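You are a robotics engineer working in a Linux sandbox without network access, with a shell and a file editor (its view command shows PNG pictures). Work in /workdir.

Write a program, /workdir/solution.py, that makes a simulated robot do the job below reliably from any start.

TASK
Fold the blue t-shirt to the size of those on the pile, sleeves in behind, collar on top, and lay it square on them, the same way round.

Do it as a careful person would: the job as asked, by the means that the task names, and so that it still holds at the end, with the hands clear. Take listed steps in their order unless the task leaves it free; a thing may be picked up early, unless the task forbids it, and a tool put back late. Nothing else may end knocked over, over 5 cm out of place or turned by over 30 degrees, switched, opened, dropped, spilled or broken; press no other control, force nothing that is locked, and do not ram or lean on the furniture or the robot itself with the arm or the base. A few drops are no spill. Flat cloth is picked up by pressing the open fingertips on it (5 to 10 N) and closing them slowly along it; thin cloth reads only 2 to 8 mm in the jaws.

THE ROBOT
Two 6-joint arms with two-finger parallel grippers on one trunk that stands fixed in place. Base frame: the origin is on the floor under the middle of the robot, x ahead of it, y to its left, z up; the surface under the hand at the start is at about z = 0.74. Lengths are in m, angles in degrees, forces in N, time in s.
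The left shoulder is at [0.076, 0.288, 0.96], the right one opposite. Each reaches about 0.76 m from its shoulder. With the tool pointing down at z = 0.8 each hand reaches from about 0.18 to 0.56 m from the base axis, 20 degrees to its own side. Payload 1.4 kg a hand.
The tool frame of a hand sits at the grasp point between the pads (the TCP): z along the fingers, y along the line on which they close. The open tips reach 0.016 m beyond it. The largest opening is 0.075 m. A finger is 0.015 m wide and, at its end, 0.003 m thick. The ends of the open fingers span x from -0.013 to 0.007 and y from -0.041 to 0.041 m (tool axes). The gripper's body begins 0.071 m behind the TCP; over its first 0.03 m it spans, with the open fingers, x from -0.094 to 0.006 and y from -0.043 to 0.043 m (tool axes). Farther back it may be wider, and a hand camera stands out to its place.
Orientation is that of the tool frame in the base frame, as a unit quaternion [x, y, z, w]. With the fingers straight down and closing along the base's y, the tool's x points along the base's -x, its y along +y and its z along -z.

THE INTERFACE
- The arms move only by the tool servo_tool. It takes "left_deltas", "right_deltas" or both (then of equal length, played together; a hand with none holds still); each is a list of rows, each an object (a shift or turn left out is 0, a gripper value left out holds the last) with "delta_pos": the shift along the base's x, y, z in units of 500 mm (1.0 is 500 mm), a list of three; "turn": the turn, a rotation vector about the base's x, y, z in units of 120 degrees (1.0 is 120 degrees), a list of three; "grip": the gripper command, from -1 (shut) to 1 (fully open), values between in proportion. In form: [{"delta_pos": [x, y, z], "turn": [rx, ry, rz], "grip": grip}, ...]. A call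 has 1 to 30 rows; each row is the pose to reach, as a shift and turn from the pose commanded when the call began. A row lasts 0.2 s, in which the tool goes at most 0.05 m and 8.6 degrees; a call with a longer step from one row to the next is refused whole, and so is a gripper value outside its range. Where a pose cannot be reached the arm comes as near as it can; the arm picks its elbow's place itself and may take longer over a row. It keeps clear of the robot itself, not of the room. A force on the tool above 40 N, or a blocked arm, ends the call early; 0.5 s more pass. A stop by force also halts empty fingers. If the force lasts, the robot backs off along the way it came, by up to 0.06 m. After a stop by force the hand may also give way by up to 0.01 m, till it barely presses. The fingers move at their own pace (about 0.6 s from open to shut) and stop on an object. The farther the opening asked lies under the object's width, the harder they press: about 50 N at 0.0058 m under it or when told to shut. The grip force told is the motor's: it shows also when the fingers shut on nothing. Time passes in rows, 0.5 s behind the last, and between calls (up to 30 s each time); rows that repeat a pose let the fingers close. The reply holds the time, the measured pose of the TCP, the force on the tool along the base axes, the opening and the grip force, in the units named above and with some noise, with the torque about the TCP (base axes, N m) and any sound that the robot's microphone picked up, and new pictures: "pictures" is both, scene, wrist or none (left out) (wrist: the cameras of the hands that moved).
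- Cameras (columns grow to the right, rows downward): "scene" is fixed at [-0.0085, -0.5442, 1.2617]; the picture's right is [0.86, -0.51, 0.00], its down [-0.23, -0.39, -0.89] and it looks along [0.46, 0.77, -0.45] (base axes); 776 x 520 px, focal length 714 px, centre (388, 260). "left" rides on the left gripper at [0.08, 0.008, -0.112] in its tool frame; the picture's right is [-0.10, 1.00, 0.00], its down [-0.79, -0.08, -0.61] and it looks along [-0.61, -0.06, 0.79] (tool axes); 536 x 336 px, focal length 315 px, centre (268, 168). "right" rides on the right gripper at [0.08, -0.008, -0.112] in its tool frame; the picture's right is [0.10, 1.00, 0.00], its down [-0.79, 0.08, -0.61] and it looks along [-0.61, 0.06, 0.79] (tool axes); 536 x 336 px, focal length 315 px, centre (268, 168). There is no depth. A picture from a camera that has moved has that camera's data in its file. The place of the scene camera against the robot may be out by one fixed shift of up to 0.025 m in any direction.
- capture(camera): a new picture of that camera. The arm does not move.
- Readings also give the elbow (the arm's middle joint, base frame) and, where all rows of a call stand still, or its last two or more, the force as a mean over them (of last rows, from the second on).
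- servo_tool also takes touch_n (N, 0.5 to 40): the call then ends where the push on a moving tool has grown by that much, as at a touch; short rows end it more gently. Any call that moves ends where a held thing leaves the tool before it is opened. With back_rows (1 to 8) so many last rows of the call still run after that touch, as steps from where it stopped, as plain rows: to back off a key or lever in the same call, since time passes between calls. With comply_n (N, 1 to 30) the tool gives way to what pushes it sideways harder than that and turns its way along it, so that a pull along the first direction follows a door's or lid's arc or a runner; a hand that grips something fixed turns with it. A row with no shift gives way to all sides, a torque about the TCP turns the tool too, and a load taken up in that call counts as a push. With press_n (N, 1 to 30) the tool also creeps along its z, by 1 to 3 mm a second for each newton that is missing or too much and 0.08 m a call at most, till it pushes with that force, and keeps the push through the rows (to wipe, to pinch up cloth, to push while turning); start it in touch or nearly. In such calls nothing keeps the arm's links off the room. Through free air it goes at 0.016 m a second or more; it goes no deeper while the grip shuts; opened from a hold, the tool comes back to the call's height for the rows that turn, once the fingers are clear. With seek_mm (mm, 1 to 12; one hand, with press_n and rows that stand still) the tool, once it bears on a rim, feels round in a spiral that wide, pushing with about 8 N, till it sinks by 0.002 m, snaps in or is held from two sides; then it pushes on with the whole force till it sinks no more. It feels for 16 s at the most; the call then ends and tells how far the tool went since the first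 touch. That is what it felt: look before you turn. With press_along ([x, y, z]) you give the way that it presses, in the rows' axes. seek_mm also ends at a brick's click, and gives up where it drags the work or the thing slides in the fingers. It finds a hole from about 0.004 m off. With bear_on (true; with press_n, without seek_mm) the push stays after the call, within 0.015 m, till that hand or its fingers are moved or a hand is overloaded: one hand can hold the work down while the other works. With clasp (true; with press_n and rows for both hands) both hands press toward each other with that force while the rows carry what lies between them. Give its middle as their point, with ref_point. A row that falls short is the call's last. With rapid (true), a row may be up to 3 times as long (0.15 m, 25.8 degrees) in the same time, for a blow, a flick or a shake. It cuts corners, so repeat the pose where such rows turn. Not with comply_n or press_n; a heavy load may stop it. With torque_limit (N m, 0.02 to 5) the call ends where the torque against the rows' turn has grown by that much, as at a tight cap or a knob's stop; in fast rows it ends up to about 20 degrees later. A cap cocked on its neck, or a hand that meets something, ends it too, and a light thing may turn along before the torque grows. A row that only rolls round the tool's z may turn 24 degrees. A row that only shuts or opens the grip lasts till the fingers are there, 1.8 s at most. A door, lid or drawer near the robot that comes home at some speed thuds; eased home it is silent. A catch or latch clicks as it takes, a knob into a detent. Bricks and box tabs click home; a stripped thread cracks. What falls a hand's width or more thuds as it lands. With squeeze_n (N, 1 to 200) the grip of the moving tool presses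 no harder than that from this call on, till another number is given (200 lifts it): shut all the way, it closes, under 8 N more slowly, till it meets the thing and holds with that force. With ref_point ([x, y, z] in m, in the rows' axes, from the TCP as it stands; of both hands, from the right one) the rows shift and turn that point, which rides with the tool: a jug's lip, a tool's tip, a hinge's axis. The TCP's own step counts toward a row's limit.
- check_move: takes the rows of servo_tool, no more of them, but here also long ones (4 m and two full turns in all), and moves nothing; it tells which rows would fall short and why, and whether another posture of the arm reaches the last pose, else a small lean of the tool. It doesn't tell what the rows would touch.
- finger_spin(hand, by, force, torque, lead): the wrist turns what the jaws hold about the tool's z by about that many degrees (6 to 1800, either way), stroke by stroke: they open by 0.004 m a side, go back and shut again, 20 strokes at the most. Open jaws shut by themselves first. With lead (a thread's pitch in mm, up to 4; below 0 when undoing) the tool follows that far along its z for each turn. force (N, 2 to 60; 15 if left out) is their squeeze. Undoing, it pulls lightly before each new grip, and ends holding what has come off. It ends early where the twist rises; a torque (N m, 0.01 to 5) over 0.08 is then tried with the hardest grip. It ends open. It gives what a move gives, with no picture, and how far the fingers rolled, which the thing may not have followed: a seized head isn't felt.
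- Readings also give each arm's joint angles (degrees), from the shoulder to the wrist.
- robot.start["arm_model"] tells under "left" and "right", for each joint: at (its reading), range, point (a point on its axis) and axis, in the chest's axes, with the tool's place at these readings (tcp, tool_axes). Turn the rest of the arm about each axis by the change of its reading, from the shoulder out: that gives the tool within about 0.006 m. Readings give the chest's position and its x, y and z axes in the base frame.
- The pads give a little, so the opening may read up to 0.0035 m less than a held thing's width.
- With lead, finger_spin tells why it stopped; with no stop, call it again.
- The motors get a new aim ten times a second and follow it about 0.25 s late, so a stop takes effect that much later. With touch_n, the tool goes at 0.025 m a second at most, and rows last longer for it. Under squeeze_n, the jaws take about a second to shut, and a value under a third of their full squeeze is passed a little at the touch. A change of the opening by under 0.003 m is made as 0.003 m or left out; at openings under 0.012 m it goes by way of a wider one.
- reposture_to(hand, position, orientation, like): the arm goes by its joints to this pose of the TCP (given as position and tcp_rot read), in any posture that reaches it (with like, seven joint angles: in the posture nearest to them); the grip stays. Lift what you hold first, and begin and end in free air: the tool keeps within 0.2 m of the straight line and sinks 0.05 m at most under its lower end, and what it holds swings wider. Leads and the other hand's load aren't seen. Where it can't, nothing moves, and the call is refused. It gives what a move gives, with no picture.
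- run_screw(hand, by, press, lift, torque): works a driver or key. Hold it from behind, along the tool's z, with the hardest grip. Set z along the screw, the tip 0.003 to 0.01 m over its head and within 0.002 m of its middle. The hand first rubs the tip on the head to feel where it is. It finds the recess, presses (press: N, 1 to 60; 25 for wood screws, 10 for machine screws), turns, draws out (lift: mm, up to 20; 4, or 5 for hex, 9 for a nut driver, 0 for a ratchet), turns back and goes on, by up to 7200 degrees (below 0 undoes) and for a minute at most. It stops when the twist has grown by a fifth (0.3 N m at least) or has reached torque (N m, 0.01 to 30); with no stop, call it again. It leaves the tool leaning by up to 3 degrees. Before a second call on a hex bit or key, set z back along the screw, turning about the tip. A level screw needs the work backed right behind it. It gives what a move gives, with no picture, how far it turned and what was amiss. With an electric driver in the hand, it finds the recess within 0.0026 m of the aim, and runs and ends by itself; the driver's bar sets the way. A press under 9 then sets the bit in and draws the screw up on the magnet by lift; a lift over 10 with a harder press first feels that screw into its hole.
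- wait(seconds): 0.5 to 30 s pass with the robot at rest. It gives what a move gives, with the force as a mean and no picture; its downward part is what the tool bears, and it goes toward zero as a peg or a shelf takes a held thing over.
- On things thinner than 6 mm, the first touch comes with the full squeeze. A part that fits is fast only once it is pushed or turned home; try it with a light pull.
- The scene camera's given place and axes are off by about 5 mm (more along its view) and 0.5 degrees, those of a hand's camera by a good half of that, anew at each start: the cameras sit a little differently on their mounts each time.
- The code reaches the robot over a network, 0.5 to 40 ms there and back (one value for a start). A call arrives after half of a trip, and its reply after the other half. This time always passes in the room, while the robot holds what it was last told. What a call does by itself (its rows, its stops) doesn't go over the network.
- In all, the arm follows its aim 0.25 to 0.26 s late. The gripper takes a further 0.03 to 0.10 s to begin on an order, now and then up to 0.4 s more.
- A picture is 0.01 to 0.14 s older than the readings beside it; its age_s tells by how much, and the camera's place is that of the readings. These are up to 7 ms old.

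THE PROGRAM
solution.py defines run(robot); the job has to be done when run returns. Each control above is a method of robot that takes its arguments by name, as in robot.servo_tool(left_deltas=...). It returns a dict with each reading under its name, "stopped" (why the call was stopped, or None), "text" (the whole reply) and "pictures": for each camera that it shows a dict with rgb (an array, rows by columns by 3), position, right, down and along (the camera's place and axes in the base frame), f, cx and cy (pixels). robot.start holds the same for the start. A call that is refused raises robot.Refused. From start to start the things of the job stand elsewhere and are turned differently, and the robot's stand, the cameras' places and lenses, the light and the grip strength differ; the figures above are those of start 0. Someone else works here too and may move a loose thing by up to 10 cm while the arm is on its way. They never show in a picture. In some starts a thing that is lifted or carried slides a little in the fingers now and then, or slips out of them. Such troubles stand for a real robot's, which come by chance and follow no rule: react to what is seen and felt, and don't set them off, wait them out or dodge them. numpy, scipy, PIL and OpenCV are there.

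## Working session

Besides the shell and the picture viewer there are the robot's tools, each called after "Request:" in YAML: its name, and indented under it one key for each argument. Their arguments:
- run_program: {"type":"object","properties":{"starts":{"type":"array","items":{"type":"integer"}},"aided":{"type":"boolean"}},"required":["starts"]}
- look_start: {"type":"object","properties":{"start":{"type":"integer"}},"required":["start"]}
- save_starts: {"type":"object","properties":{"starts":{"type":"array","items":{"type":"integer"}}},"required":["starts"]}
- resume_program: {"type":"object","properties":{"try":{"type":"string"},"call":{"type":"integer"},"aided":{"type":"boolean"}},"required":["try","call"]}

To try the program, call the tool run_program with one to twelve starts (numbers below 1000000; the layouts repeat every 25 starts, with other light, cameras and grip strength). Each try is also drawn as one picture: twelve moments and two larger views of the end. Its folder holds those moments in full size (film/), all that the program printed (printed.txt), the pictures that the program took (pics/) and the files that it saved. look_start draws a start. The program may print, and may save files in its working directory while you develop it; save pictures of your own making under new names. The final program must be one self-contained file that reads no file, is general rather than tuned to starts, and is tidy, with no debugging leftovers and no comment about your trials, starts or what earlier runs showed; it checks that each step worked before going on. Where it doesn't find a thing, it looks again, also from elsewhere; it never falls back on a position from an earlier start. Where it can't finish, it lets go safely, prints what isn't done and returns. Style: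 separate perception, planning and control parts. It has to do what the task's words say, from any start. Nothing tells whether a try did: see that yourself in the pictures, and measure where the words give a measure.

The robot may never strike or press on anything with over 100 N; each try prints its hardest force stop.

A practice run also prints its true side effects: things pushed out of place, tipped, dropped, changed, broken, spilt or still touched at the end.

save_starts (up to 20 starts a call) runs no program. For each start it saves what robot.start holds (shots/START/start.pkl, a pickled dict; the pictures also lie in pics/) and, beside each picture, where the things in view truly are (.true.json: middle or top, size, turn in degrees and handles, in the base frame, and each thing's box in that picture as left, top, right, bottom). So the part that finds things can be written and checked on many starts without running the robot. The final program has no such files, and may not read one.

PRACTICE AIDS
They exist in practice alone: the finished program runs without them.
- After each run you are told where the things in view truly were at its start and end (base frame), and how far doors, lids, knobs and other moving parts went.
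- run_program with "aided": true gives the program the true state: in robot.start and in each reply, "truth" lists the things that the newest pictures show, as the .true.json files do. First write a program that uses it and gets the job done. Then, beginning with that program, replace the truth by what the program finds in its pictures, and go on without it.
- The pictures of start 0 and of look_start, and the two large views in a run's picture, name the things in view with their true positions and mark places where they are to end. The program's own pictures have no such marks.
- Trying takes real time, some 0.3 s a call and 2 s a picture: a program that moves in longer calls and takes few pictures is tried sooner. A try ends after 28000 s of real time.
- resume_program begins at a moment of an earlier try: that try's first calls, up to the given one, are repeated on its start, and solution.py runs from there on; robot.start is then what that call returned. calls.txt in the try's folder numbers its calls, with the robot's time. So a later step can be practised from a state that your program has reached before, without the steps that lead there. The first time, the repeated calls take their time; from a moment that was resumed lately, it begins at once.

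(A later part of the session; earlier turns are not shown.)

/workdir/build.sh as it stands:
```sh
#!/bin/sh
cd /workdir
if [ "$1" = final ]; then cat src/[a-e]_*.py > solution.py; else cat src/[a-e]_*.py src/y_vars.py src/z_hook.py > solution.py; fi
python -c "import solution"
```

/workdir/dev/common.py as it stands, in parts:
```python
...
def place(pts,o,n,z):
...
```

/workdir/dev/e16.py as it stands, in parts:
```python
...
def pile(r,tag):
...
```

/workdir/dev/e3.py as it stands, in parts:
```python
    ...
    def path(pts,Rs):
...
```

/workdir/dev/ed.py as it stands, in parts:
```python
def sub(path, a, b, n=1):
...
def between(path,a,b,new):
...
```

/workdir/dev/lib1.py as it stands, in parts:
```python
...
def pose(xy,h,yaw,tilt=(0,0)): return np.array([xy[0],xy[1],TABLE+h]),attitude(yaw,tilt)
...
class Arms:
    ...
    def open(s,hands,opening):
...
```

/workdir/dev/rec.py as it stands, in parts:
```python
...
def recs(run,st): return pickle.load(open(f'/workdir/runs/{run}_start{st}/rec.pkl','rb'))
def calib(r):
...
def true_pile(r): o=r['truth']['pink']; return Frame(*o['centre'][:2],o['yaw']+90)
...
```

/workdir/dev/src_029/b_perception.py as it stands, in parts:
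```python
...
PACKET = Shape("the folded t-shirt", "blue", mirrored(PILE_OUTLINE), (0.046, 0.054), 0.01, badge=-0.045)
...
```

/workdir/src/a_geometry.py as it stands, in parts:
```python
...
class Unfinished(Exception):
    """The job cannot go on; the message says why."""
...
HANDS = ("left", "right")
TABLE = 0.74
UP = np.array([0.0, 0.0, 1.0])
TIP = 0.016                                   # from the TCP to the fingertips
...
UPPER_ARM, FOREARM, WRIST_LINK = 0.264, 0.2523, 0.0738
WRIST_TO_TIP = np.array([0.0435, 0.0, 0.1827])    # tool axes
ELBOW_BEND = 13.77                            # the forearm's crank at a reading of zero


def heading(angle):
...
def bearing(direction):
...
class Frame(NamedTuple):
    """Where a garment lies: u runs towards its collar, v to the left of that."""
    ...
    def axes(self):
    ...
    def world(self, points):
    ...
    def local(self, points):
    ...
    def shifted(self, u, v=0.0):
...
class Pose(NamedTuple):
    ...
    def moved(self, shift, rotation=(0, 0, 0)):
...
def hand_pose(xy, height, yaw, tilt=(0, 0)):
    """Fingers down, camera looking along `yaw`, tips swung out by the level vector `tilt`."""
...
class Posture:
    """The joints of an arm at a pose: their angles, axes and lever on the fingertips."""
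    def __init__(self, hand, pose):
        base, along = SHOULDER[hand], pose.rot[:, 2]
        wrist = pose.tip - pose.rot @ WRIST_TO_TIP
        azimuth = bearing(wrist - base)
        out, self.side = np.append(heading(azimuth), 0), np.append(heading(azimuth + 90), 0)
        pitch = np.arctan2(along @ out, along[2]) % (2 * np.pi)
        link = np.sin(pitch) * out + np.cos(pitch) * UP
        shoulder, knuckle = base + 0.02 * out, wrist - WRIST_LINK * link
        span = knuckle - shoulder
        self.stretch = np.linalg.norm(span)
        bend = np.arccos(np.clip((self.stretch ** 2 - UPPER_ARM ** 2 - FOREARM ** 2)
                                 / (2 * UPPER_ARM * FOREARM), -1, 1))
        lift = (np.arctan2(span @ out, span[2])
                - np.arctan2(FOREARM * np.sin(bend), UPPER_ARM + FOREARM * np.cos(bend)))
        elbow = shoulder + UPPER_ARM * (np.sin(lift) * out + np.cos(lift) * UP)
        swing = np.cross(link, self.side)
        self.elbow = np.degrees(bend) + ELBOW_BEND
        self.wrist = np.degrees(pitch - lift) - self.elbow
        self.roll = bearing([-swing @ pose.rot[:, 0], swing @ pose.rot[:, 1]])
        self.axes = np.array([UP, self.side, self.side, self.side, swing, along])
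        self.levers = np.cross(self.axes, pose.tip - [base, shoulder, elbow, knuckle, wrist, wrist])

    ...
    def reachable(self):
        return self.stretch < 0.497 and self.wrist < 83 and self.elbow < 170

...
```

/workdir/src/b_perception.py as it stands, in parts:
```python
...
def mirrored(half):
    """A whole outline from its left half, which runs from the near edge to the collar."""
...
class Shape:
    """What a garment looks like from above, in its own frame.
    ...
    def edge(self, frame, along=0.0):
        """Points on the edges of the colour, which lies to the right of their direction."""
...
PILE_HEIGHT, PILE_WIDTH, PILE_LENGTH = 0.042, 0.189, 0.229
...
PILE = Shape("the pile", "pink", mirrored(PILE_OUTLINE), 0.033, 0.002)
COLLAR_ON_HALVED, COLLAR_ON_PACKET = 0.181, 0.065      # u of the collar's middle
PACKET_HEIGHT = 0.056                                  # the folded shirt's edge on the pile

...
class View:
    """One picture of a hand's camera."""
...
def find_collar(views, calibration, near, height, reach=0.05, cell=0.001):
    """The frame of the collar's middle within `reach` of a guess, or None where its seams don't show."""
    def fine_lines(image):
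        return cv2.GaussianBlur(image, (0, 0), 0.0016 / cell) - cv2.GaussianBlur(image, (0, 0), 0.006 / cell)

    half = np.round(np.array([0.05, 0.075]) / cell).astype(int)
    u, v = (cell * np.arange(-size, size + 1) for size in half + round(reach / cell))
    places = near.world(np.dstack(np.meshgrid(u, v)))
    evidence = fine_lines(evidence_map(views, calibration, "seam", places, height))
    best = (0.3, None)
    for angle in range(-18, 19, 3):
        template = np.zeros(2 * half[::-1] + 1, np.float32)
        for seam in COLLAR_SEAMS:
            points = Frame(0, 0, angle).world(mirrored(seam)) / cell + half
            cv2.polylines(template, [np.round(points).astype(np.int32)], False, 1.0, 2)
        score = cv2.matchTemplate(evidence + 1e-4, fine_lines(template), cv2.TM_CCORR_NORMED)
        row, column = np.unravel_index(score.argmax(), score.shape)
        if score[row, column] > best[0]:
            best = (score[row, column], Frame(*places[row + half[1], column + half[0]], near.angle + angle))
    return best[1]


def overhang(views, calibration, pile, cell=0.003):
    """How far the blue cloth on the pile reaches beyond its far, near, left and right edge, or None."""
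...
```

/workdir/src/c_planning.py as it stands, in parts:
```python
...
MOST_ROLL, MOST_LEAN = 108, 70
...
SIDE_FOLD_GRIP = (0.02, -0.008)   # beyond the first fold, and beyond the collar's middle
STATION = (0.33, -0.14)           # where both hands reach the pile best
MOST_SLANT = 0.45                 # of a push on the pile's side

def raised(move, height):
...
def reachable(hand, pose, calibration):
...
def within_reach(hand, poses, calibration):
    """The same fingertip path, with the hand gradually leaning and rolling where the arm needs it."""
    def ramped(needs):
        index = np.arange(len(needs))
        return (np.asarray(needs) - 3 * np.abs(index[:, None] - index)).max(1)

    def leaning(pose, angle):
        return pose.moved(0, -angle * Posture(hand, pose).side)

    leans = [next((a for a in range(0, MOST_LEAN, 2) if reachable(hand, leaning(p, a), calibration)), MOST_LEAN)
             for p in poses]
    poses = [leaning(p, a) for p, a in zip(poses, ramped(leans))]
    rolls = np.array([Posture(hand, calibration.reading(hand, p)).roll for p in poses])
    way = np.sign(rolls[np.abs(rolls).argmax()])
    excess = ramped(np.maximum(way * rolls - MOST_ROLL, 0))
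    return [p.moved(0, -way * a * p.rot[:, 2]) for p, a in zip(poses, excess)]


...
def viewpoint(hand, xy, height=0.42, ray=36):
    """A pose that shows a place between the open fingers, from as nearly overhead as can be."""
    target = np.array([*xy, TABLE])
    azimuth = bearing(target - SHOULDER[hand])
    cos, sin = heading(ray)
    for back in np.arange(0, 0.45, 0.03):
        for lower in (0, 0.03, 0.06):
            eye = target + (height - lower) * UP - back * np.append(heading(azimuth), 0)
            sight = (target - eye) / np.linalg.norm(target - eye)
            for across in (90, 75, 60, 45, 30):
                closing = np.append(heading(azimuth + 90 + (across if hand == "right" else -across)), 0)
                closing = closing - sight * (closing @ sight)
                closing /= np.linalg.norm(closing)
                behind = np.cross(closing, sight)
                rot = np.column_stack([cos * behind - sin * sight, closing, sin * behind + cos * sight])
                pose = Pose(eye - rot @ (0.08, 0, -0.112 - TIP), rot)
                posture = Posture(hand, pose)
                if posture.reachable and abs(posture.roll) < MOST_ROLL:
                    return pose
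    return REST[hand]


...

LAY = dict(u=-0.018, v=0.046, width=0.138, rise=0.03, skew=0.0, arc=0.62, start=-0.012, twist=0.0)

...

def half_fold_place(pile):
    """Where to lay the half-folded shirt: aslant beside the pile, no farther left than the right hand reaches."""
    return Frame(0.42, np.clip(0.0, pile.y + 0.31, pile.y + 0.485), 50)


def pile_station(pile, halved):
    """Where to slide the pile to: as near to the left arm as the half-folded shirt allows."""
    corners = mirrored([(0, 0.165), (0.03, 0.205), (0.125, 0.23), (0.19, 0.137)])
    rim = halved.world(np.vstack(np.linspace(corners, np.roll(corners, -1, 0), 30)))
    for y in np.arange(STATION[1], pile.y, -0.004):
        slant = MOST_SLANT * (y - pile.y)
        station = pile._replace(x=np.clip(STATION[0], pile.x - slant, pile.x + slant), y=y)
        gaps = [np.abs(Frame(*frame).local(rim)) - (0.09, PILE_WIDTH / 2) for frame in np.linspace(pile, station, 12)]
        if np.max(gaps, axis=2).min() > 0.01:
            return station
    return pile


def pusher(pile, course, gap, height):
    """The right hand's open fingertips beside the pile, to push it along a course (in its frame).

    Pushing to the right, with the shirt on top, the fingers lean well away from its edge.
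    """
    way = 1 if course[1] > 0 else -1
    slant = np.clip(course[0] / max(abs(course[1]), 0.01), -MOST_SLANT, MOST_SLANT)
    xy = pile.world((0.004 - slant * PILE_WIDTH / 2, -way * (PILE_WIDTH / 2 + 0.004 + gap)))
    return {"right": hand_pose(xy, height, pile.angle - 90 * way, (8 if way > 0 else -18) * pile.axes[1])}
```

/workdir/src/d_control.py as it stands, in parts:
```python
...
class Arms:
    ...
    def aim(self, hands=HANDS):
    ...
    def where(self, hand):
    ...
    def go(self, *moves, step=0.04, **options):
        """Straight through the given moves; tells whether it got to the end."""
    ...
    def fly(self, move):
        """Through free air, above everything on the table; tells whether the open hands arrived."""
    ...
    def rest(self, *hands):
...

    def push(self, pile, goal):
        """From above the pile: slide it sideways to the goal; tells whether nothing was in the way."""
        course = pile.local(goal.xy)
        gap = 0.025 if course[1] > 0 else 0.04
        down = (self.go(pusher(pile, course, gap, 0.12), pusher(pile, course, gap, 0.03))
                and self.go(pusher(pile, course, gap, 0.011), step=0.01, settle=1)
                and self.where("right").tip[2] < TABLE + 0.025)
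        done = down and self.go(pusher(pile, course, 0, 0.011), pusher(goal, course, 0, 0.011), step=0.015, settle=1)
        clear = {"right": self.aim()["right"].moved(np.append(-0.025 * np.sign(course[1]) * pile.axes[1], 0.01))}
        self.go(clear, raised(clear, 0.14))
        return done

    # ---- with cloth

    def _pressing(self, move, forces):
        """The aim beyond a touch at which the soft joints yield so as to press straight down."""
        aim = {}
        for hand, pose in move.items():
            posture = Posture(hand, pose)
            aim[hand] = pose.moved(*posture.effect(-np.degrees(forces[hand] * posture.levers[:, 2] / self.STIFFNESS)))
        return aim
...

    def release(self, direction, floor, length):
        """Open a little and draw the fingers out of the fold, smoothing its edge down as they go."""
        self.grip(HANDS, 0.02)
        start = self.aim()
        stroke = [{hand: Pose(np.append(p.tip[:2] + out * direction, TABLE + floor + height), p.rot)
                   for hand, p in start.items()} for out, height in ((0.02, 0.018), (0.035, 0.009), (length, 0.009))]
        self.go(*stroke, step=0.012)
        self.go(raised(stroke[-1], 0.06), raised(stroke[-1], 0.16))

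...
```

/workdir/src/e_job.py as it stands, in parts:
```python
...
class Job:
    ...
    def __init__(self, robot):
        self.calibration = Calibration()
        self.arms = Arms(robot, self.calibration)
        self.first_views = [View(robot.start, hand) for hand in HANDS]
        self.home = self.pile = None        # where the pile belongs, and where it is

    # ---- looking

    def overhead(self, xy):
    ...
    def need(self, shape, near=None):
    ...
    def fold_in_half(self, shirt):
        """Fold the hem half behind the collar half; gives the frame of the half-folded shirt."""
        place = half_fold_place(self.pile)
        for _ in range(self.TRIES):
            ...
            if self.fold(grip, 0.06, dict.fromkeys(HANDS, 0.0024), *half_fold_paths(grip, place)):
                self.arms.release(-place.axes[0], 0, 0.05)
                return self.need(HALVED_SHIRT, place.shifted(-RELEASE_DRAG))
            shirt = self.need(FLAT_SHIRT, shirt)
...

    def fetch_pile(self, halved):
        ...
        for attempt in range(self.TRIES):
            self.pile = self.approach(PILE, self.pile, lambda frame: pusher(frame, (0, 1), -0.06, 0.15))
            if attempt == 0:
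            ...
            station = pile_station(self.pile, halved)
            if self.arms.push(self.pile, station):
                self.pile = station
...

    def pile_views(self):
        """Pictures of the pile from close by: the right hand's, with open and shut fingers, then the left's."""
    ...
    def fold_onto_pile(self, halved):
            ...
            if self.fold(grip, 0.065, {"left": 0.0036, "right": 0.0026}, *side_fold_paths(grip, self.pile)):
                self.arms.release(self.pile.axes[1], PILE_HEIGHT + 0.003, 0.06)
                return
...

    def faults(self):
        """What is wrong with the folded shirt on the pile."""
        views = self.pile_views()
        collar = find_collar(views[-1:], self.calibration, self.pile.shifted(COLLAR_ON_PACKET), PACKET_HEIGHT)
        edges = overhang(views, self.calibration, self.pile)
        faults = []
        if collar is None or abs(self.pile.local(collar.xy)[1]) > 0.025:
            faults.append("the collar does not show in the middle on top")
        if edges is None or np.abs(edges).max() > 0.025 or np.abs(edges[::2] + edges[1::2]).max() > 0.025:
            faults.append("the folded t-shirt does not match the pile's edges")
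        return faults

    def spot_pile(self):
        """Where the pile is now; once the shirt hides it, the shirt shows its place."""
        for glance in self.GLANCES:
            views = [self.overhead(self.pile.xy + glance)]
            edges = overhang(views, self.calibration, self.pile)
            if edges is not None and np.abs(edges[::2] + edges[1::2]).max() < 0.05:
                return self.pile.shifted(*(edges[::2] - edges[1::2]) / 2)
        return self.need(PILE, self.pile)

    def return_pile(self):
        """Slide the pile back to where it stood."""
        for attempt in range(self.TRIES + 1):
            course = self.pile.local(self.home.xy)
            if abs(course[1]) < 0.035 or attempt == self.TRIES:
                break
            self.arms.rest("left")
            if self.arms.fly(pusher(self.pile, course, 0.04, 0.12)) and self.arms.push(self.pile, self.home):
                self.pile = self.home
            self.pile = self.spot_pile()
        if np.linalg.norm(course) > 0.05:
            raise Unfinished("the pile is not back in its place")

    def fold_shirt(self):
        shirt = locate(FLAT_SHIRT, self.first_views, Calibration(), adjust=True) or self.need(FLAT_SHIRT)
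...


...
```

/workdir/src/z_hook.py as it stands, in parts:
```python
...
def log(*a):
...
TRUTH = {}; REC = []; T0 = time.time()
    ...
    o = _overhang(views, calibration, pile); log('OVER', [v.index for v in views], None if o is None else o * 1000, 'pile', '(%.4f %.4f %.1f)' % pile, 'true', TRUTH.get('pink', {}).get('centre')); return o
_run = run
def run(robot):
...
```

View /workdir/v/a.png

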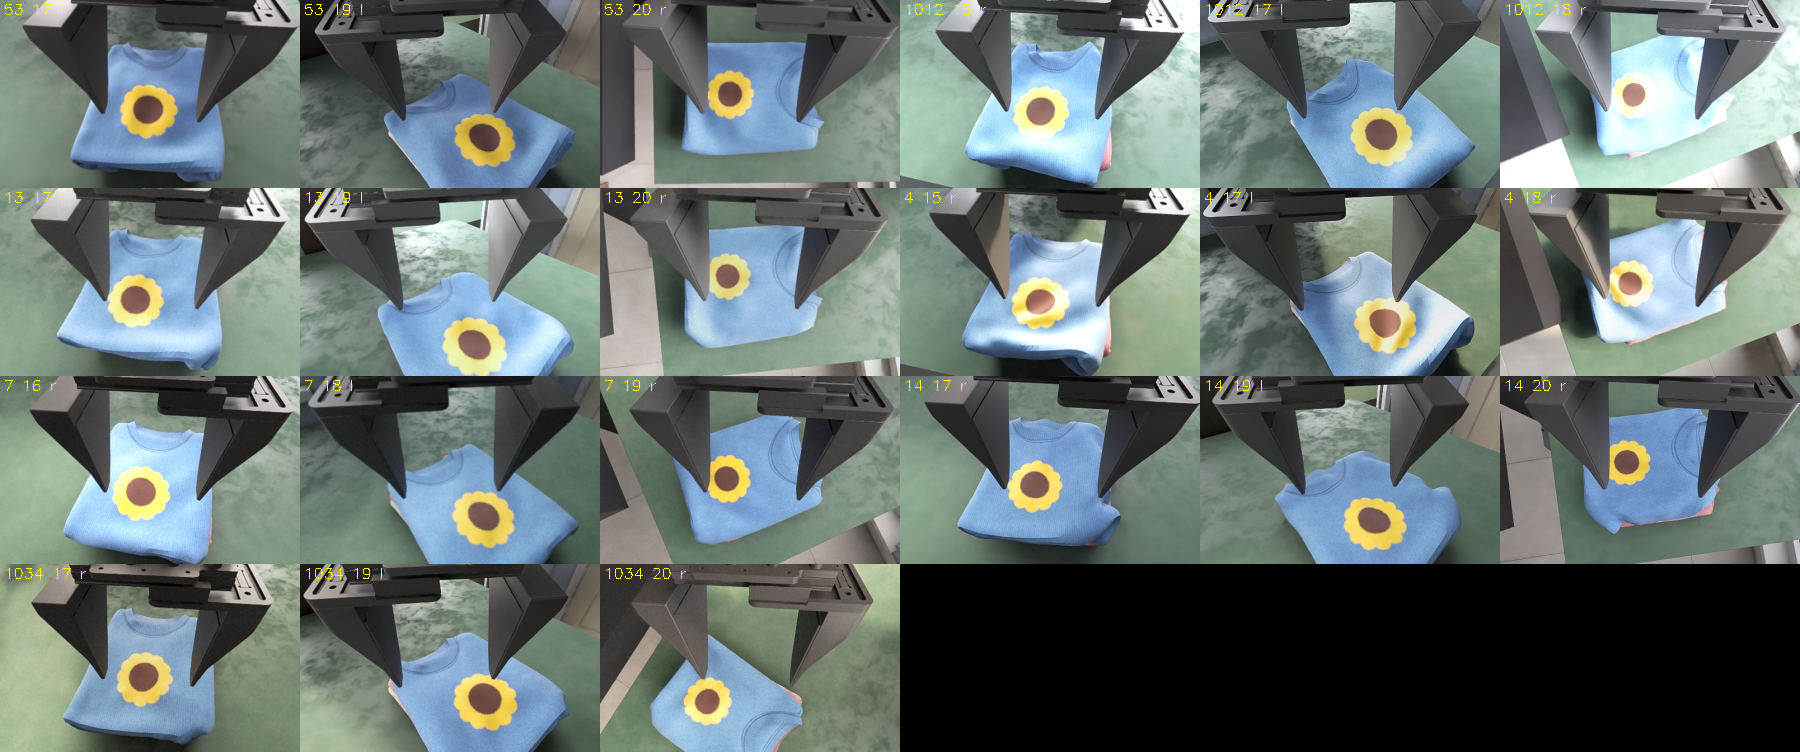

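```bash
cd /workdir && for s in 53 1012 13 4 7 14 1034; do echo == $s; grep -E "fold_onto_pile.(fold.carry|release)|fold_shirt.fold_onto_pile.release|LOC the half|^COL" runs/033_start$s/log.txt | tail -n 8 | head -n 7| cut -c1-200; grep -B3 "fold_onto_pile.fold.carry" runs/033_start$s/log.txt | grep "pinch.grip" | cut -c1-200; done
```

```text
== 53
LOC the half-folded t-shirt [15] ok (0.399 -0.012 50.8) sup 0.93 spread 6.8 neck [219.5  -9.8]
COL [16] [ 8. -7.] 6.0 neck [30.1 -6. ]
#37 t=109 fold_onto_pile.fold.carry | l [414. -82. 372.] e[-7. 1. 0.] 1.2d Fz 3.2 gap 0.0065 24N | r [262. -92. 399.] e[ 6. 0. -3.] 1.4d Fz 2.2 gap 0.0054 44N
#38 t=115 fold_onto_pile.fold.carry | l [ 417. -100. 72.] e[-5. -5. 4.] 0.7d Fz 0.4 gap 0.0065 24N | r [ 262. -103. 69.] e[5. 1. 1.] 1.5d Fz 0.6 gap 0.0053 44N
#39 t=121 fold_onto_pile.release.grip | l [418. -98. 70.] e[-4. -3. 2.] 0.3d Fz 0.5 gap 0.0206 0N | r [ 258. -104. 68.] e[ 1. -0. 0.] 0.7d Fz 0.5 gap 0.0203 0N
#40 t=123 fold_shirt.fold_onto_pile.release | l [418. -35. 51.] e[-0. 0. -3.] 0.8d Fz -0.4 gap 0.0206 0N | r [252. -49. 53.] e[-2. -5. -2.] 0.7d Fz 0.4 gap 0.0203 0N
#41 t=124 fold_shirt.fold_onto_pile.release | l [420. -34. 209.] e[ 1. 1. -4.] 0.6d Fz -3.3 gap 0.0206 0N | r [252. -46. 209.] e[-1. -2. -5.] 1.0d Fz -3.0 gap 0.0203 0N
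#36 t=103 take.pinch.grip | l [448. 178. 6.] e[0. 0. 0.] 0.1d Fz 0.2 gap 0.0066 25N | r [347. 70. 10.] e[-0. -0. -0.] 0.0d Fz 0.1 gap 0.0054 45N
== 1012
LOC the half-folded t-shirt [13] ok (0.402 -0.019 49.6) sup 0.93 spread 6.5 neck [213.5  -6.5]
COL [14] [ 0. -1.] -6.0 neck [32.9 -2. ]
#34 t=107 fold_onto_pile.fold.carry | l [371. -81. 372.] e[-5. 1. 0.] 1.0d Fz -1.1 gap 0.0080 10N | r [224. -96. 400.] e[ 4. -1. -3.] 1.7d Fz 0.0 gap 0.0051 59N
#35 t=113 fold_onto_pile.fold.carry | l [374. -97. 65.] e[-4. -2. -3.] 0.8d Fz -0.8 gap 0.0080 9N | r [ 224. -105. 69.] e[3. 1. 2.] 1.4d Fz -0.5 gap 0.0051 59N
#36 t=118 fold_onto_pile.release.grip | l [374. -96. 65.] e[-4. -1. -3.] 0.7d Fz -0.3 gap 0.0198 0N | r [ 222. -106. 68.] e[ 1. 1. -0.] 0.6d Fz -0.1 gap 0.0202 0N
#37 t=120 fold_shirt.fold_onto_pile.release | l [373. -36. 51.] e[ 0. -1. -3.] 0.4d Fz -0.4 gap 0.0198 0N | r [215. -55. 54.] e[-1. -8. 0.] 1.4d Fz 1.8 gap 0.0202 1N
#38 t=122 fold_shirt.fold_onto_pile.release | l [373. -36. 209.] e[ 0. -1. -5.] 0.3d Fz -2.4 gap 0.0198 0N | r [219. -51. 210.] e[ 2. -4. -4.] 0.7d Fz -3.5 gap 0.0202 0N
#33 t=101 take.pinch.grip | l [444. 169. 0.] e[11. -5. 15.] 2.2d Fz 6.5 gap 0.0083 12N | r [348. 58. 8.] e[18. 23. 30.] 6.2d Fz 9.8 gap 0.0054 59N
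== 13
LOC the half-folded t-shirt [15] ok (0.402 -0.016 50.7) sup 0.89 spread 6.6 neck [214.7  -2.7]
COL [16] [-2.  0.] 6.0 neck [35.2 -6.4]
#37 t=119 fold_onto_pile.fold.carry | l [454. -89. 371.] e[-10. 2. -1.] 1.8d Fz 0.8 gap 0.0059 55N | r [312. -96. 396.] e[ 4. -1. -6.] 1.7d Fz 1.6 gap 0.0061 50N
#38 t=125 fold_onto_pile.fold.carry | l [ 460. -108. 71.] e[-4. -5. 4.] 1.0d Fz 2.0 gap 0.0059 55N | r [ 311. -106. 69.] e[2. 0. 1.] 1.5d Fz -0.3 gap 0.0061 51N
#39 t=126 fold_onto_pile.release.grip | l [ 459. -106. 69.] e[-5. -3. 1.] 0.4d Fz 0.8 gap 0.0199 0N | r [ 309. -107. 68.] e[-0. -0. 0.] 0.7d Fz 0.6 gap 0.0201 0N
#40 t=128 fold_shirt.fold_onto_pile.release | l [461. -45. 50.] e[-2. -1. -4.] 0.4d Fz -0.8 gap 0.0199 1N | r [304. -55. 54.] e[-3. -8. -0.] 1.2d Fz 2.5 gap 0.0201 1N
#41 t=130 fold_shirt.fold_onto_pile.release | l [460. -43. 206.] e[-2. 0. -8.] 0.7d Fz -2.2 gap 0.0199 0N | r [305. -51. 210.] e[-2. -4. -4.] 1.0d Fz -2.9 gap 0.0201 0N
#36 t=113 take.pinch.grip | l [441. 171. 3.] e[13. -6. 18.] 3.0d Fz 8.8 gap 0.0086 7N | r [348. 59. 7.] e[20. 23. 27.] 6.5d Fz 10.1 gap 0.0089 7N
== 4
LOC the half-folded t-shirt [13] ok (0.400 -0.018 48.5) sup 0.96 spread 5.9 neck [217.7   2. ]
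COL [14] [1. 2.] 6.0 neck [35.5 -3.8]
#35 t=106 fold_onto_pile.fold.carry | l [367. -82. 369.] e[-6. 3. -3.] 1.7d Fz -2.3 gap 0.0061 41N | r [219. -96. 399.] e[ 3. -0. -3.] 1.0d Fz 1.6 gap 0.0075 6N
#36 t=112 fold_onto_pile.fold.carry | l [ 371. -101. 66.] e[-4. -4. -2.] 0.7d Fz 0.3 gap 0.0061 41N | r [ 217. -110. 67.] e[ 0. -2. -1.] 0.5d Fz 0.6 gap 0.0075 6N
#37 t=117 fold_onto_pile.release.grip | l [ 372. -100. 66.] e[-3. -3. -2.] 0.8d Fz -0.1 gap 0.0201 0N | r [ 217. -110. 67.] e[ 0. -2. -1.] 0.5d Fz 0.5 gap 0.0206 0N
#38 t=119 fold_shirt.fold_onto_pile.release | l [368. -37. 50.] e[-2. 0. -4.] 0.6d Fz -0.9 gap 0.0201 0N | r [209. -60. 52.] e[ -3. -12. -2.] 2.3d Fz 2.5 gap 0.0197 1N
#39 t=120 fold_shirt.fold_onto_pile.release | l [369. -35. 206.] e[-1. 2. -8.] 0.8d Fz -4.0 gap 0.0201 0N | r [213. -52. 208.] e[ 1. -4. -6.] 0.9d Fz -1.9 gap 0.0196 0N
#34 t=100 take.pinch.grip | l [447. 172. 3.] e[13. -6. 17.] 2.9d Fz 7.4 gap 0.0063 43N | r [349. 60. 8.] e[20. 24. 28.] 6.4d Fz 9.9 gap 0.0077 8N
== 7
LOC the half-folded t-shirt [14] ok (0.403 -0.013 50.7) sup 0.98 spread 5.5 neck [218.2  -6.3]
COL [15] [-1. -6.] 6.0 neck [37.9 -4.3]
#35 t=106 fold_onto_pile.fold.carry | l [413. -83. 369.] e[-3. 4. -3.] 1.7d Fz -2.5 gap 0.0059 51N | r [265. -96. 400.] e[ 5. -0. -2.] 0.9d Fz 0.7 gap 0.0081 8N
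#36 t=112 fold_onto_pile.fold.carry | l [ 415. -100. 63.] e[-2. -1. -5.] 1.1d Fz -0.5 gap 0.0059 51N | r [ 262. -109. 71.] e[ 1. -1. 3.] 0.6d Fz -0.4 gap 0.0081 6N
#37 t=113 fold_onto_pile.release.grip | l [415. -99. 63.] e[-1. -0. -6.] 1.0d Fz -0.4 gap 0.0200 0N | r [ 261. -109. 71.] e[ 0. -1. 3.] 0.4d Fz 0.4 gap 0.0200 0N
#38 t=115 fold_shirt.fold_onto_pile.release | l [415. -37. 52.] e[ 2. 2. -2.] 0.4d Fz -1.6 gap 0.0200 0N | r [257. -55. 55.] e[-1. -7. 1.] 0.7d Fz 1.4 gap 0.0204 1N
#39 t=116 fold_shirt.fold_onto_pile.release | l [414. -36. 212.] e[ 1. 3. -2.] 0.4d Fz -3.2 gap 0.0200 0N | r [256. -50. 210.] e[-1. -2. -4.] 0.4d Fz -1.5 gap 0.0200 0N
#34 t=100 take.pinch.grip | l [447. 176. 1.] e[13. -2. 16.] 2.5d Fz 6.3 gap 0.0085 7N | r [351. 65. 10.] e[21. 26. 30.] 6.8d Fz 8.9 gap 0.0085 9N
== 14
LOC the half-folded t-shirt [15] ok (0.408 -0.009 52.2) sup 1.00 spread 5.8 neck [210.9  -5.1]
COL [16] [-3. -5.] 6.0 neck [32.7 -3.5]
#38 t=118 fold_onto_pile.fold.carry | l [452. -84. 369.] e[-10. 1. -3.] 2.0d Fz -2.8 gap 0.0058 49N | r [314. -89. 396.] e[ 6. -0. -6.] 0.9d Fz -0.0 gap 0.0075 13N
#39 t=124 fold_onto_pile.fold.carry | l [ 458. -100. 67.] e[-5. -2. -1.] 0.6d Fz -0.2 gap 0.0058 49N | r [ 311. -103. 65.] e[ 2. -2. -3.] 0.8d Fz 0.4 gap 0.0072 13N
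#40 t=130 fold_onto_pile.release.grip | l [ 459. -100. 68.] e[-3. -2. 0.] 0.4d Fz -0.2 gap 0.0197 0N | r [ 309. -103. 64.] e[ 1. -2. -4.] 0.4d Fz 0.1 gap 0.0203 0N
#41 t=132 fold_shirt.fold_onto_pile.release | l [460. -38. 47.] e[-1. -1. -7.] 0.6d Fz -0.5 gap 0.0197 0N | r [306. -48. 53.] e[-1. -7. -1.] 0.8d Fz 0.9 gap 0.0203 0N
#42 t=133 fold_shirt.fold_onto_pile.release | l [463. -39. 207.] e[ 1. -1. -7.] 0.5d Fz 3.3 gap 0.0197 0N | r [307. -45. 206.] e[-0. -4. -8.] 0.9d Fz -2.5 gap 0.0203 0N
#37 t=112 take.pinch.grip | l [446. 175. 2.] e[14. -6. 17.] 3.3d Fz 8.3 gap 0.0061 50N | r [351. 67. 7.] e[18. 25. 30.] 6.7d Fz 10.3 gap 0.0075 14N
== 1034
LOC the half-folded t-shirt [15] ok (0.402 -0.014 48.8) sup 0.92 spread 6.7 neck [216.2  -3.5]
COL [16] [-2. -5.] 6.0 neck [37.1 -2.4]
#38 t=119 fold_onto_pile.fold.carry | l [409. -83. 369.] e[-7. 0. -4.] 1.4d Fz 1.0 gap 0.0052 59N | r [262. -94. 399.] e[ 2. -2. -3.] 1.3d Fz 1.9 gap 0.0060 52N
#39 t=125 fold_onto_pile.fold.carry | l [412. -99. 62.] e[-4. -4. -6.] 1.0d Fz -0.2 gap 0.0050 59N | r [ 264. -104. 67.] e[ 2. 1. -1.] 1.0d Fz 1.1 gap 0.0060 52N
#40 t=126 fold_onto_pile.release.grip | l [412. -98. 62.] e[-4. -3. -6.] 0.7d Fz -0.3 gap 0.0202 0N | r [ 264. -104. 67.] e[ 2. 1. -1.] 1.0d Fz 0.8 gap 0.0200 0N
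#41 t=127 fold_shirt.fold_onto_pile.release | l [410. -35. 47.] e[-2. 0. -7.] 0.9d Fz -2.0 gap 0.0202 0N | r [253. -61. 55.] e[ -5. -16. 2.] 2.9d Fz 3.6 gap 0.0203 1N
#42 t=129 fold_shirt.fold_onto_pile.release | l [411. -35. 210.] e[-2. 1. -4.] 0.7d Fz -3.3 gap 0.0202 0N | r [257. -50. 207.] e[-0. -5. -7.] 0.9d Fz -2.6 gap 0.0200 0N
#37 t=113 take.pinch.grip | l [454. 169. 2.] e[16. -6. 18.] 3.3d Fz 8.2 gap 0.0074 6N | r [353. 65. 12.] e[21. 26. 33.] 7.2d Fz 10.5 gap 0.0086 6N
```

```bash
cd /workdir && cp -r src dev/src_033 && cat dev/ed.py dev/fake.py
```

```text
def sub(path, a, b, n=1):
    s=open(path).read(); assert s.count(a)==n,(path,a,s.count(a)); open(path,'w').write(s.replace(a,b))
def between(path,a,b,new):
    s=open(path).read(); i=s.index(a); j=s.index(b,i) if b else len(s); open(path,'w').write(s[:i]+new+s[j:])
a='/workdir/src/a_geometry.py'; b='/workdir/src/b_perception.py'; c='/workdir/src/c_planning.py'; d='/workdir/src/d_control.py'; e='/workdir/src/e_job.py'; z='/workdir/src/z_hook.py'
"""dry run of the job with a kinematic stand-in for the robot: checks row limits and reach"""
import sys,os; sys.path.insert(0,'/workdir/dev'); sys.path.insert(0,'/workdir'); from common import *
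import lib1
src=''.join(open('/workdir/src/'+f).read() for f in sorted(os.listdir('/workdir/src')) if f[0] in 'abcde'); exec(src)
class Fake:
    class Refused(Exception): pass
    def __init__(s,i):
        s.start,s.t=load(i); s.L=dict(s.start); s.L['text']=''; s.L['stopped']=None; s.n=0; s.i=i; s.lim={}; s.lean={}
        for h in HANDS:
            for o in json.load(open(f'/workdir/shots/{i}/pics/000_{h}.true.json'))['things']: s.t[o['name']]=o
    def servo_tool(s,**a):
        import traceback; tag='.'.join([f.name for f in traceback.extract_stack()[:-1] if f.name not in('follow','go','_call','<module>','<genexpr>','<listcomp>')][-3:])
        s.n+=1; s.L=dict(s.L); T={}
        for h in HANDS:
            p0=np.array(s.L[h+'_position']); r0=Rotation.from_quat(s.L[h+'_tcp_rot']).as_matrix(); p,r=p0,r0
            rows=a.get(h+'_deltas',[]); assert len(rows)<=30; T[h]=[]
            for row in rows:
                q,rq=p0+np.array(row['delta_pos'])*.5,turn(np.array(row['turn'])*120)@r0
                assert np.linalg.norm(q-p)<=.05 and np.linalg.norm(turn_between(r,rq))<=8.6,(tag,q-p); p,r=q,rq
                Q,D,_,_=lib1.chain(h,p+TIP*r[:,2],r); cam=p+r@(.08,0,-.112)
                R.lean[(tag,h)]=max(R.lean.get((tag,h),0),np.degrees(np.arccos(-r[2,2])))
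                if D>.503 or abs(Q[3])>88 or abs(Q[5])>116 or abs(Q[4])>85 or (cam[0]<.17 and cam[2]<.9): s.lim[(s.n,tag,h)]=(Q.round(),round(D,3),cam.round(2))
                if 'grip' in row: s.L[h+'_finger_gap']=max(.005,(row['grip']+1)/2*.075)
            s.L[h+'_position']=p.tolist(); s.L[h+'_tcp_rot']=Rotation.from_matrix(r).as_quat().tolist(); s.L[h+'_wrist_force']=[0,0,8]; s.L[h+'_grasp_force']=50
        return s.L
    def capture(s,camera): return s.L
for i in map(int,sys.argv[1:]):
    R=Fake(i); o,n=shirt_frame(R.t['blue t-shirt']); P=Frame(*R.t['folded pink t-shirt']['centre'][:2],1)
    def locate(shape,views,cal,near=None,adjust=False): return Frame(*o,bearing(n)) if shape is FLAT_SHIRT else near or P
    search=lambda *a:P; Arms.view=lambda s,h:None; find_collar=lambda v,c,near,h:near; overhang=lambda *a:np.zeros(4)
    if os.environ.get('CAL'):
        c0=globals().setdefault('_ci',Calibration.__init__); k=float(os.environ['CAL'])
        def init(s):
            c0(s)
            for h in HANDS: p=s.part(h); s.mean[p[3]]=k; s.mean[p[6]]=0.0044*k
        Calibration.__init__=init
    run(R); H=half_fold_place(P); print(i,R.n,'calls',np.round(P,3),np.round(H,3),np.round(pile_station(P,H.shifted(-.025)),3))
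    print('    lean',{k[0].replace('fold_','')+k[1][0]:round(v) for k,v in R.lean.items() if v>45})
    for k,v in R.lim.items(): print('   ',k,*v)
```

```bash
cd /workdir && cat > /tmp/e1.py <<'E'
exec(open('/workdir/dev/ed.py').read())
sub(a,'''WRIST_TO_TIP = np.array([0.0435, 0.0, 0.1827])    # tool axes
''','''WRIST_TO_TIP = np.array([0.0435, 0.0, 0.1827])    # tool axes
TIP_TO_CAMERA = np.array([0.08, 0.0, -0.128])
''')
sub(a,'''        self.stretch = np.linalg.norm(span)
''','''        self.stretch = np.linalg.norm(span)
        self.camera_room = np.linalg.norm(pose.tip + pose.rot @ TIP_TO_CAMERA - shoulder)
''')
sub(a,"self.wrist < 83 and self.elbow < 170","self.camera_room > 0.09 and self.wrist < 83 and self.elbow < 170")
sub(c,"eye - rot @ (0.08, 0, -0.112 - TIP)","eye - rot @ TIP_TO_CAMERA")
between(c,"    leans = [next(","    rolls = np.array",'''    def least_lean(pose):
        options = sorted(range(-20, MOST_LEAN, 2), key=abs)
        too_far = Posture(hand, pose).stretch > 0.45
        return next((a for a in options if reachable(hand, leaning(pose, a), calibration)), MOST_LEAN * too_far)

    leans = np.array([least_lean(p) for p in poses])
    poses = [leaning(p, a) for p, a in zip(poses, ramped(leans.clip(0)) - ramped((-leans).clip(0)))]
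''')
sub(c,"MOST_SLANT = 0.45                 # of a push on the pile's side","MOST_SLANT = 23                   # of the pile's course")
between(c,"def half_fold_place(pile)",None,'''def half_fold_place(pile):
    """Where to lay the half-folded shirt: aslant, in the free part of the table beside the pile."""
    return Frame(0.42, np.clip(0.0, pile.y + 0.31, pile.y + 0.485), 50)


def pile_station(pile, halved):
    """Where to slide the pile to: as near to the left arm as the half-folded shirt allows."""
    corners = mirrored([(0, 0.165), (0.03, 0.205), (0.125, 0.23), (0.19, 0.137)])
    rim = halved.world(np.vstack(np.linspace(corners, np.roll(corners, -1, 0), 30)))
    for y in np.arange(STATION[1], pile.y, -0.004):
        slant = np.clip(bearing((STATION[0], y) - pile.xy) - 90, -MOST_SLANT, MOST_SLANT)
        station = Frame(pile.x - (y - pile.y) * np.tan(np.radians(slant)), y, slant)
        gaps = [np.abs(Frame(*xy, slant).local(rim)) - (0.09, PILE_WIDTH / 2)
                for xy in np.linspace(pile.xy, station.xy, 12)]
        if np.max(gaps, axis=2).min() > 0.01:
            return station
    return pile


def pusher(pile, way, gap, height):
    """The right hand's open fingertips beside the pile, to push it to the left (way 1) or right (-1).

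    Pushing to the right, with the shirt on top, the fingers lean well away from its edge.
    """
    xy = pile.world((0.004, -way * (PILE_WIDTH / 2 + 0.004 + gap)))
    return {"right": hand_pose(xy, height, pile.angle - 90 * way, (8 if way > 0 else -16) * pile.axes[1])}


def push_moves(pile, goal):
    """The moves that bring the fingers down beside the pile, and those that slide it sideways to a goal.

    The fingers slip along its edge, so the pile has to turn square to its course, and to the goal's angle last.
    """
    def square_to(xy):
        return np.clip(bearing(way * (xy - pile.xy)) - 90, -MOST_SLANT - 8, MOST_SLANT + 8)

    way, gap, height = (1, 0.025, 0.012) if goal.y > pile.y else (-1, 0.04, 0.015)
    bend = goal.xy - way * min(0.1, abs(goal.y - pile.y) / 2) * heading((square_to(goal.xy) + goal.angle) / 2 + 90)
    start = pile._replace(angle=square_to(bend))
    gap += 0.001 * abs(start.angle - pile.angle)
    return ([pusher(start, way, gap, h) for h in (0.12, 0.03, height)],
            [pusher(frame, way, 0, height) for frame in (start, Frame(*bend, start.angle), goal)])
''')
between(d,"    def push(self","    # ---- with cloth",'''    def push(self, descent, stroke):
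        """Bring the right hand down and along a stroke, then clear; tells whether nothing was in the way."""
        done = (self.fly(descent[0]) and self.go(descent[1]) and self.go(descent[2], step=0.01, settle=1)
                and self.where("right").tip[2] < TABLE + 0.027 and self.go(*stroke, step=0.015, settle=1))
        back = descent[2]["right"].tip - stroke[0]["right"].tip
        clear = {"right": self.aim()["right"].moved(0.025 * back / np.linalg.norm(back) + 0.01 * UP)}
        self.go(clear, raised(clear, 0.14))
        return done

''')
sub(d,"def release(self, direction, floor, length):","def release(self, direction, floors, length):")
sub(d,"TABLE + floor + height","TABLE + floors[hand] + height")
sub(e,"self.arms.release(-place.axes[0], 0, 0.05)","self.arms.release(-place.axes[0], dict.fromkeys(HANDS, 0), 0.05)")
sub(e,'''self.arms.release(self.pile.axes[1], PILE_HEIGHT + 0.003, 0.06)''','''self.arms.release(self.pile.axes[1], PACKET_FLOORS, 0.06)
                self.laid = True''')
sub(c,'''STATION = (0.33''','''PACKET_FLOORS = {"left": 0.047, "right": 0.056}    # the layers under the last fold are thicker at the near end
STATION = (0.33''')
sub(c,"u=-0.018, v=0.046, width=0.138, rise=0.03, skew=0.0, arc=0.62, start=-0.012, twist=0.0","u=-0.011, v=0.044, width=0.138, rise=0.03, skew=0.005, arc=0.62, start=-0.012, twist=1.0")
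sub(e,"pusher(frame, (0, 1), -0.06, 0.15)","pusher(frame, 1, -0.06, 0.15)")
sub(e,"if self.arms.push(self.pile, station):","if self.arms.push(*push_moves(self.pile, station)):")
sub(e,'''# where the pile belongs, and where it is
''','''# where the pile belongs, and where it is
        self.laid = False                   # whether the shirt lies on it
''')
between(e,"    def faults(self)","    def fold_shirt",'''    def faults(self):
        """What is wrong with the folded shirt on the pile."""
        views = self.pile_views()
        collars = [find_collar([view], self.calibration, self.pile.shifted(COLLAR_ON_PACKET), PACKET_HEIGHT)
                   for view in views[::2]]
        edges = overhang(views, self.calibration, self.pile)
        faults = []
        if not any(abs(self.pile.local(collar.world(NECK))[1]) < 0.025 for collar in collars if collar):
            faults.append("the collar does not show in the middle on top")
        if edges is None or np.abs(edges).max() > 0.025 or np.abs(edges[::2] + edges[1::2]).max() > 0.025:
            faults.append("the folded t-shirt does not match the pile's edges")
        return faults

    def spot_pile(self):
        """Where the pile is now; once the shirt hides it, the shirt shows its place."""
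        for glance in self.GLANCES if self.laid else ():
            packet = search(PACKET, [self.overhead(self.pile.xy + glance)], self.calibration, self.pile)
            if packet:
                return packet
        return self.need(PILE, self.pile)

    def return_pile(self):
        """Slide the pile back to where it stood."""
        for _ in range(self.TRIES):
            if abs(self.pile.y - self.home.y) > 0.03:
                self.arms.rest("left")
                if self.arms.push(*push_moves(self.pile, self.home)):
                    self.pile = self.home
                self.pile = self.spot_pile()
        if np.linalg.norm(self.pile.xy - self.home.xy) > 0.05:
            raise Unfinished("the pile is not back in its place")

''')
sub(b,'''COLLAR_ON_HALVED, COLLAR_ON_PACKET = 0.181, 0.065      # u of the collar's middle
''','''PACKET = Shape("the folded t-shirt", "blue", mirrored([(-0.115, 0.096, 0.06), (0.1, 0.096, 0.06)]), 0.066, 0.01,
               badge=-0.04)
COLLAR_ON_HALVED, COLLAR_ON_PACKET = 0.181, 0.07       # u of the collar's middle
NECK = (0.033, 0)                                      # from there to the top edge
''')
sub(b,"for angle in range(-18, 19, 3):","for angle in range(-12, 13, 3):")
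sub(z,"_run = run",'''_search = search
def search(shape, views, calibration, near=None):
    f = _search(shape, views, calibration, near)
    if shape is PACKET: log('PACKET', [v.index for v in views], f and '(%.4f %.4f %.1f)' % f, 'true', TRUTH.get('pink', {}).get('centre'))
    return f
_run = run''')
E
python /tmp/e1.py && ./build.sh && python dev/fake.py 15 13 7 4 3 16 0 1 && cat > dev/pk.py <<'E'
import sys; sys.path.insert(0,'/workdir/dev'); from rec import *
import re
run=sys.argv[1]
for st in sys.argv[2:]:
    R=recs(run,st); L=open(f'/workdir/runs/{run}_start{st}/log.txt').read()
    for i,p in re.findall(r'OVER \[(\d+)\] .*? pile \(([-\d. ]+)\)',L):
        r=R[int(i)]; E=Frame(*map(float,p.split())); f=search(PACKET,[View(r['reading'],r['hand'])],calib(r),E); P=true_pile(r)
        print(st,i,f and (P.local(f.xy)*1000).round(),f and f.angle-P.angle)
E
python dev/pk.py 033 53 1012 13 4 15 7 14 1034; python dev/colp.py 033 53 1012 13 4 7 14 1034
```

```text
Done: the t-shirt lies folded on the pile.
15 52 calls [ 0.327 -0.535  1.   ] [ 0.42 -0.05 50.  ] [ 0.33  -0.192 -0.501]
    lean {'in_half.fold.carryr': 53, 'onto_pile.fold.carryl': 57}
Done: the t-shirt lies folded on the pile.
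13 52 calls [ 0.427 -0.385  1.   ] [ 0.42  0.   50.  ] [ 0.33 -0.14 21.6 ]
    lean {'in_half.fold.carryr': 59}
Done: the t-shirt lies folded on the pile.
7 52 calls [ 0.377 -0.485  1.   ] [ 0.42  0.   50.  ] [ 0.33  -0.14   7.758]
    lean {'in_half.fold.carryr': 59}
Done: the t-shirt lies folded on the pile.
4 52 calls [ 0.327 -0.435  1.   ] [ 0.42  0.   50.  ] [ 0.33  -0.144 -0.591]
    lean {'in_half.fold.carryr': 59, 'onto_pile.fold.carryl': 48}
Done: the t-shirt lies folded on the pile.
3 52 calls [ 0.377 -0.335  1.   ] [ 0.42  0.   50.  ] [ 0.33  -0.14  13.551]
    lean {'meet_shirt.approach.flyr': 46, 'find.overhead.flyr': 46, 'in_half.fold.carryr': 59}
Done: the t-shirt lies folded on the pile.
16 52 calls [ 0.327 -0.335  1.   ] [ 0.42  0.   50.  ] [ 0.33  -0.144 -0.9  ]
    lean {'in_half.fold.carryr': 59, 'onto_pile.fold.carryl': 48}
Done: the t-shirt lies folded on the pile.
0 52 calls [ 0.327 -0.485  1.   ] [ 0.42  0.   50.  ] [ 0.33  -0.144 -0.504]
    lean {'in_half.fold.carryr': 59, 'onto_pile.fold.carryl': 48}
Done: the t-shirt lies folded on the pile.
1 52 calls [ 0.377 -0.385  1.   ] [ 0.42  0.   50.  ] [ 0.33  -0.144 11.035]
    lean {'in_half.fold.carryr': 59}
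53 20 [-11.   3.] 2.9
1012 18 [-23.  11.] 1.5
1012 19 [-14.  -3.] -25.5
1012 20 [-18.  15.] -1.5
13 20 [-23.  10.] 0.6000000000000001
4 18 [-23.  18.] -1.7999999999999998
15 15 [-21. -69.] 15.3
7 19 [-19.  11.] -1.1
14 20 [-13.  13.] -6.0
1034 20 [-15.  -2.] -3.6
1034 21 [-20.   0.] 1.7
53 neck z [0.783] ['[72.  3.] 12 n[30.  1.]', '[72.  3.] 12 n[30.  1.]', None]
1012 neck z [0.788] [None, None, '[69.  3.] -6 n[25.  1.]']
13 neck z [0.783] ['[65. 20.] -6 n[28. -0.]', '[65. 20.] -6 n[28. -0.]', '[67. 21.] -9 n[26. -0.]']
4 neck z [0.783] ['[60.  0.] 6 n[31.  0.]', '[60.  0.] 6 n[31.  0.]', None]
7 neck z [0.783] ['[63. -4.] 6 n[32.  3.]', '[63. -4.] 6 n[32.  3.]', '[65.  3.] -12 n[28.  6.]']
14 neck z [0.799] ['[71. 36.] -6 n[ 26. -10.]', '[71. 36.] -6 n[ 26. -10.]', '[73. 31.] -9 n[24. -4.]']
1034 neck z [0.783] ['[62. 11.] -6 n[28. -1.]', '[62. 11.] -6 n[28. -1.]', '[64.  6.] -6 n[26.  4.]']
```

```bash
cd /workdir && cat > /tmp/e2.py <<'E'
exec(open('/workdir/dev/ed.py').read())
sub(c,"STATION = (0.33, -0.14)           # where both hands reach the pile best","STATION = Frame(0.33, -0.14, 15)  # where both hands reach the pile best")
between(c,"    for y in np.arange(STATION[1]","        if np.max(gaps",'''    for y in np.arange(STATION.y, pile.y, -0.004):
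        leeway = (y - pile.y) * np.tan(np.radians(MOST_SLANT))
        station = STATION._replace(x=np.clip(STATION.x, pile.x - leeway, pile.x + leeway), y=y)
        gaps = [np.abs(Frame(*frame).local(rim)) - (0.09, PILE_WIDTH / 2) for frame in np.linspace(pile, station, 12)]
''')
E
python /tmp/e2.py && ./build.sh && python dev/fake.py 15 13 7 4 3 && CAL=6 python dev/fake.py 15 13 4 && CAL=-6 python dev/fake.py 15 13 4
```

```text
Done: the t-shirt lies folded on the pile.
15 52 calls [ 0.327 -0.535  1.   ] [ 0.42 -0.05 50.  ] [ 0.33  -0.196 15.   ]
    lean {'in_half.fold.carryr': 53, 'onto_pile.fold.carryl': 54}
Done: the t-shirt lies folded on the pile.
13 52 calls [ 0.427 -0.385  1.   ] [ 0.42  0.   50.  ] [ 0.33  -0.144 15.   ]
    lean {'in_half.fold.carryr': 59}
Done: the t-shirt lies folded on the pile.
7 52 calls [ 0.377 -0.485  1.   ] [ 0.42  0.   50.  ] [ 0.33  -0.144 15.   ]
    lean {'in_half.fold.carryr': 59}
Done: the t-shirt lies folded on the pile.
4 52 calls [ 0.327 -0.435  1.   ] [ 0.42  0.   50.  ] [ 0.33  -0.144 15.   ]
    lean {'in_half.fold.carryr': 59}
Done: the t-shirt lies folded on the pile.
3 52 calls [ 0.377 -0.335  1.   ] [ 0.42  0.   50.  ] [ 0.33  -0.144 15.   ]
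    lean {'meet_shirt.approach.flyr': 46, 'find.overhead.flyr': 46, 'in_half.fold.carryr': 59}
Done: the t-shirt lies folded on the pile.
15 52 calls [ 0.327 -0.535  1.   ] [ 0.42 -0.05 50.  ] [ 0.33  -0.196 15.   ]
    lean {'in_half.fold.carryr': 58, 'onto_pile.fold.carryl': 60}
    (13, 'fold_shirt.fold_in_half.release', 'left') [-61.  36. 109.  23.  13. -21.] 0.348 [0.17 0.04 0.85]
    (14, 'fold_shirt.fold_in_half.release', 'left') [-61.  32. 108.  29.  13. -21.] 0.353 [0.17 0.04 0.88]
Done: the t-shirt lies folded on the pile.
13 52 calls [ 0.427 -0.385  1.   ] [ 0.42  0.   50.  ] [ 0.33  -0.144 15.   ]
    lean {'in_half.fold.carryr': 65, 'onto_pile.fold.carryl': 50}
    (13, 'fold_shirt.fold_in_half.release', 'left') [-57.  29. 122.  17.  13. -17.] 0.304 [0.17 0.09 0.85]
    (14, 'fold_shirt.fold_in_half.release', 'left') [-57.  24. 120.  23.  13. -17.] 0.31 [0.17 0.09 0.88]
Done: the t-shirt lies folded on the pile.
4 52 calls [ 0.327 -0.435  1.   ] [ 0.42  0.   50.  ] [ 0.33  -0.144 15.   ]
    lean {'in_half.fold.carryr': 65, 'onto_pile.fold.carryl': 50}
    (13, 'fold_shirt.fold_in_half.release', 'left') [-57.  29. 122.  17.  13. -17.] 0.304 [0.17 0.09 0.85]
    (14, 'fold_shirt.fold_in_half.release', 'left') [-57.  24. 120.  23.  13. -17.] 0.31 [0.17 0.09 0.88]
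Done: the t-shirt lies folded on the pile.
15 52 calls [ 0.327 -0.535  1.   ] [ 0.42 -0.05 50.  ] [ 0.33  -0.196 15.   ]
    lean {'in_half.fold.carryr': 53, 'onto_pile.fold.carryl': 52}
Done: the t-shirt lies folded on the pile.
13 52 calls [ 0.427 -0.385  1.   ] [ 0.42  0.   50.  ] [ 0.33  -0.144 15.   ]
    lean {'in_half.fold.carryr': 59}
Done: the t-shirt lies folded on the pile.
4 52 calls [ 0.327 -0.435  1.   ] [ 0.42  0.   50.  ] [ 0.33  -0.144 15.   ]
    lean {'in_half.fold.carryr': 59}
```

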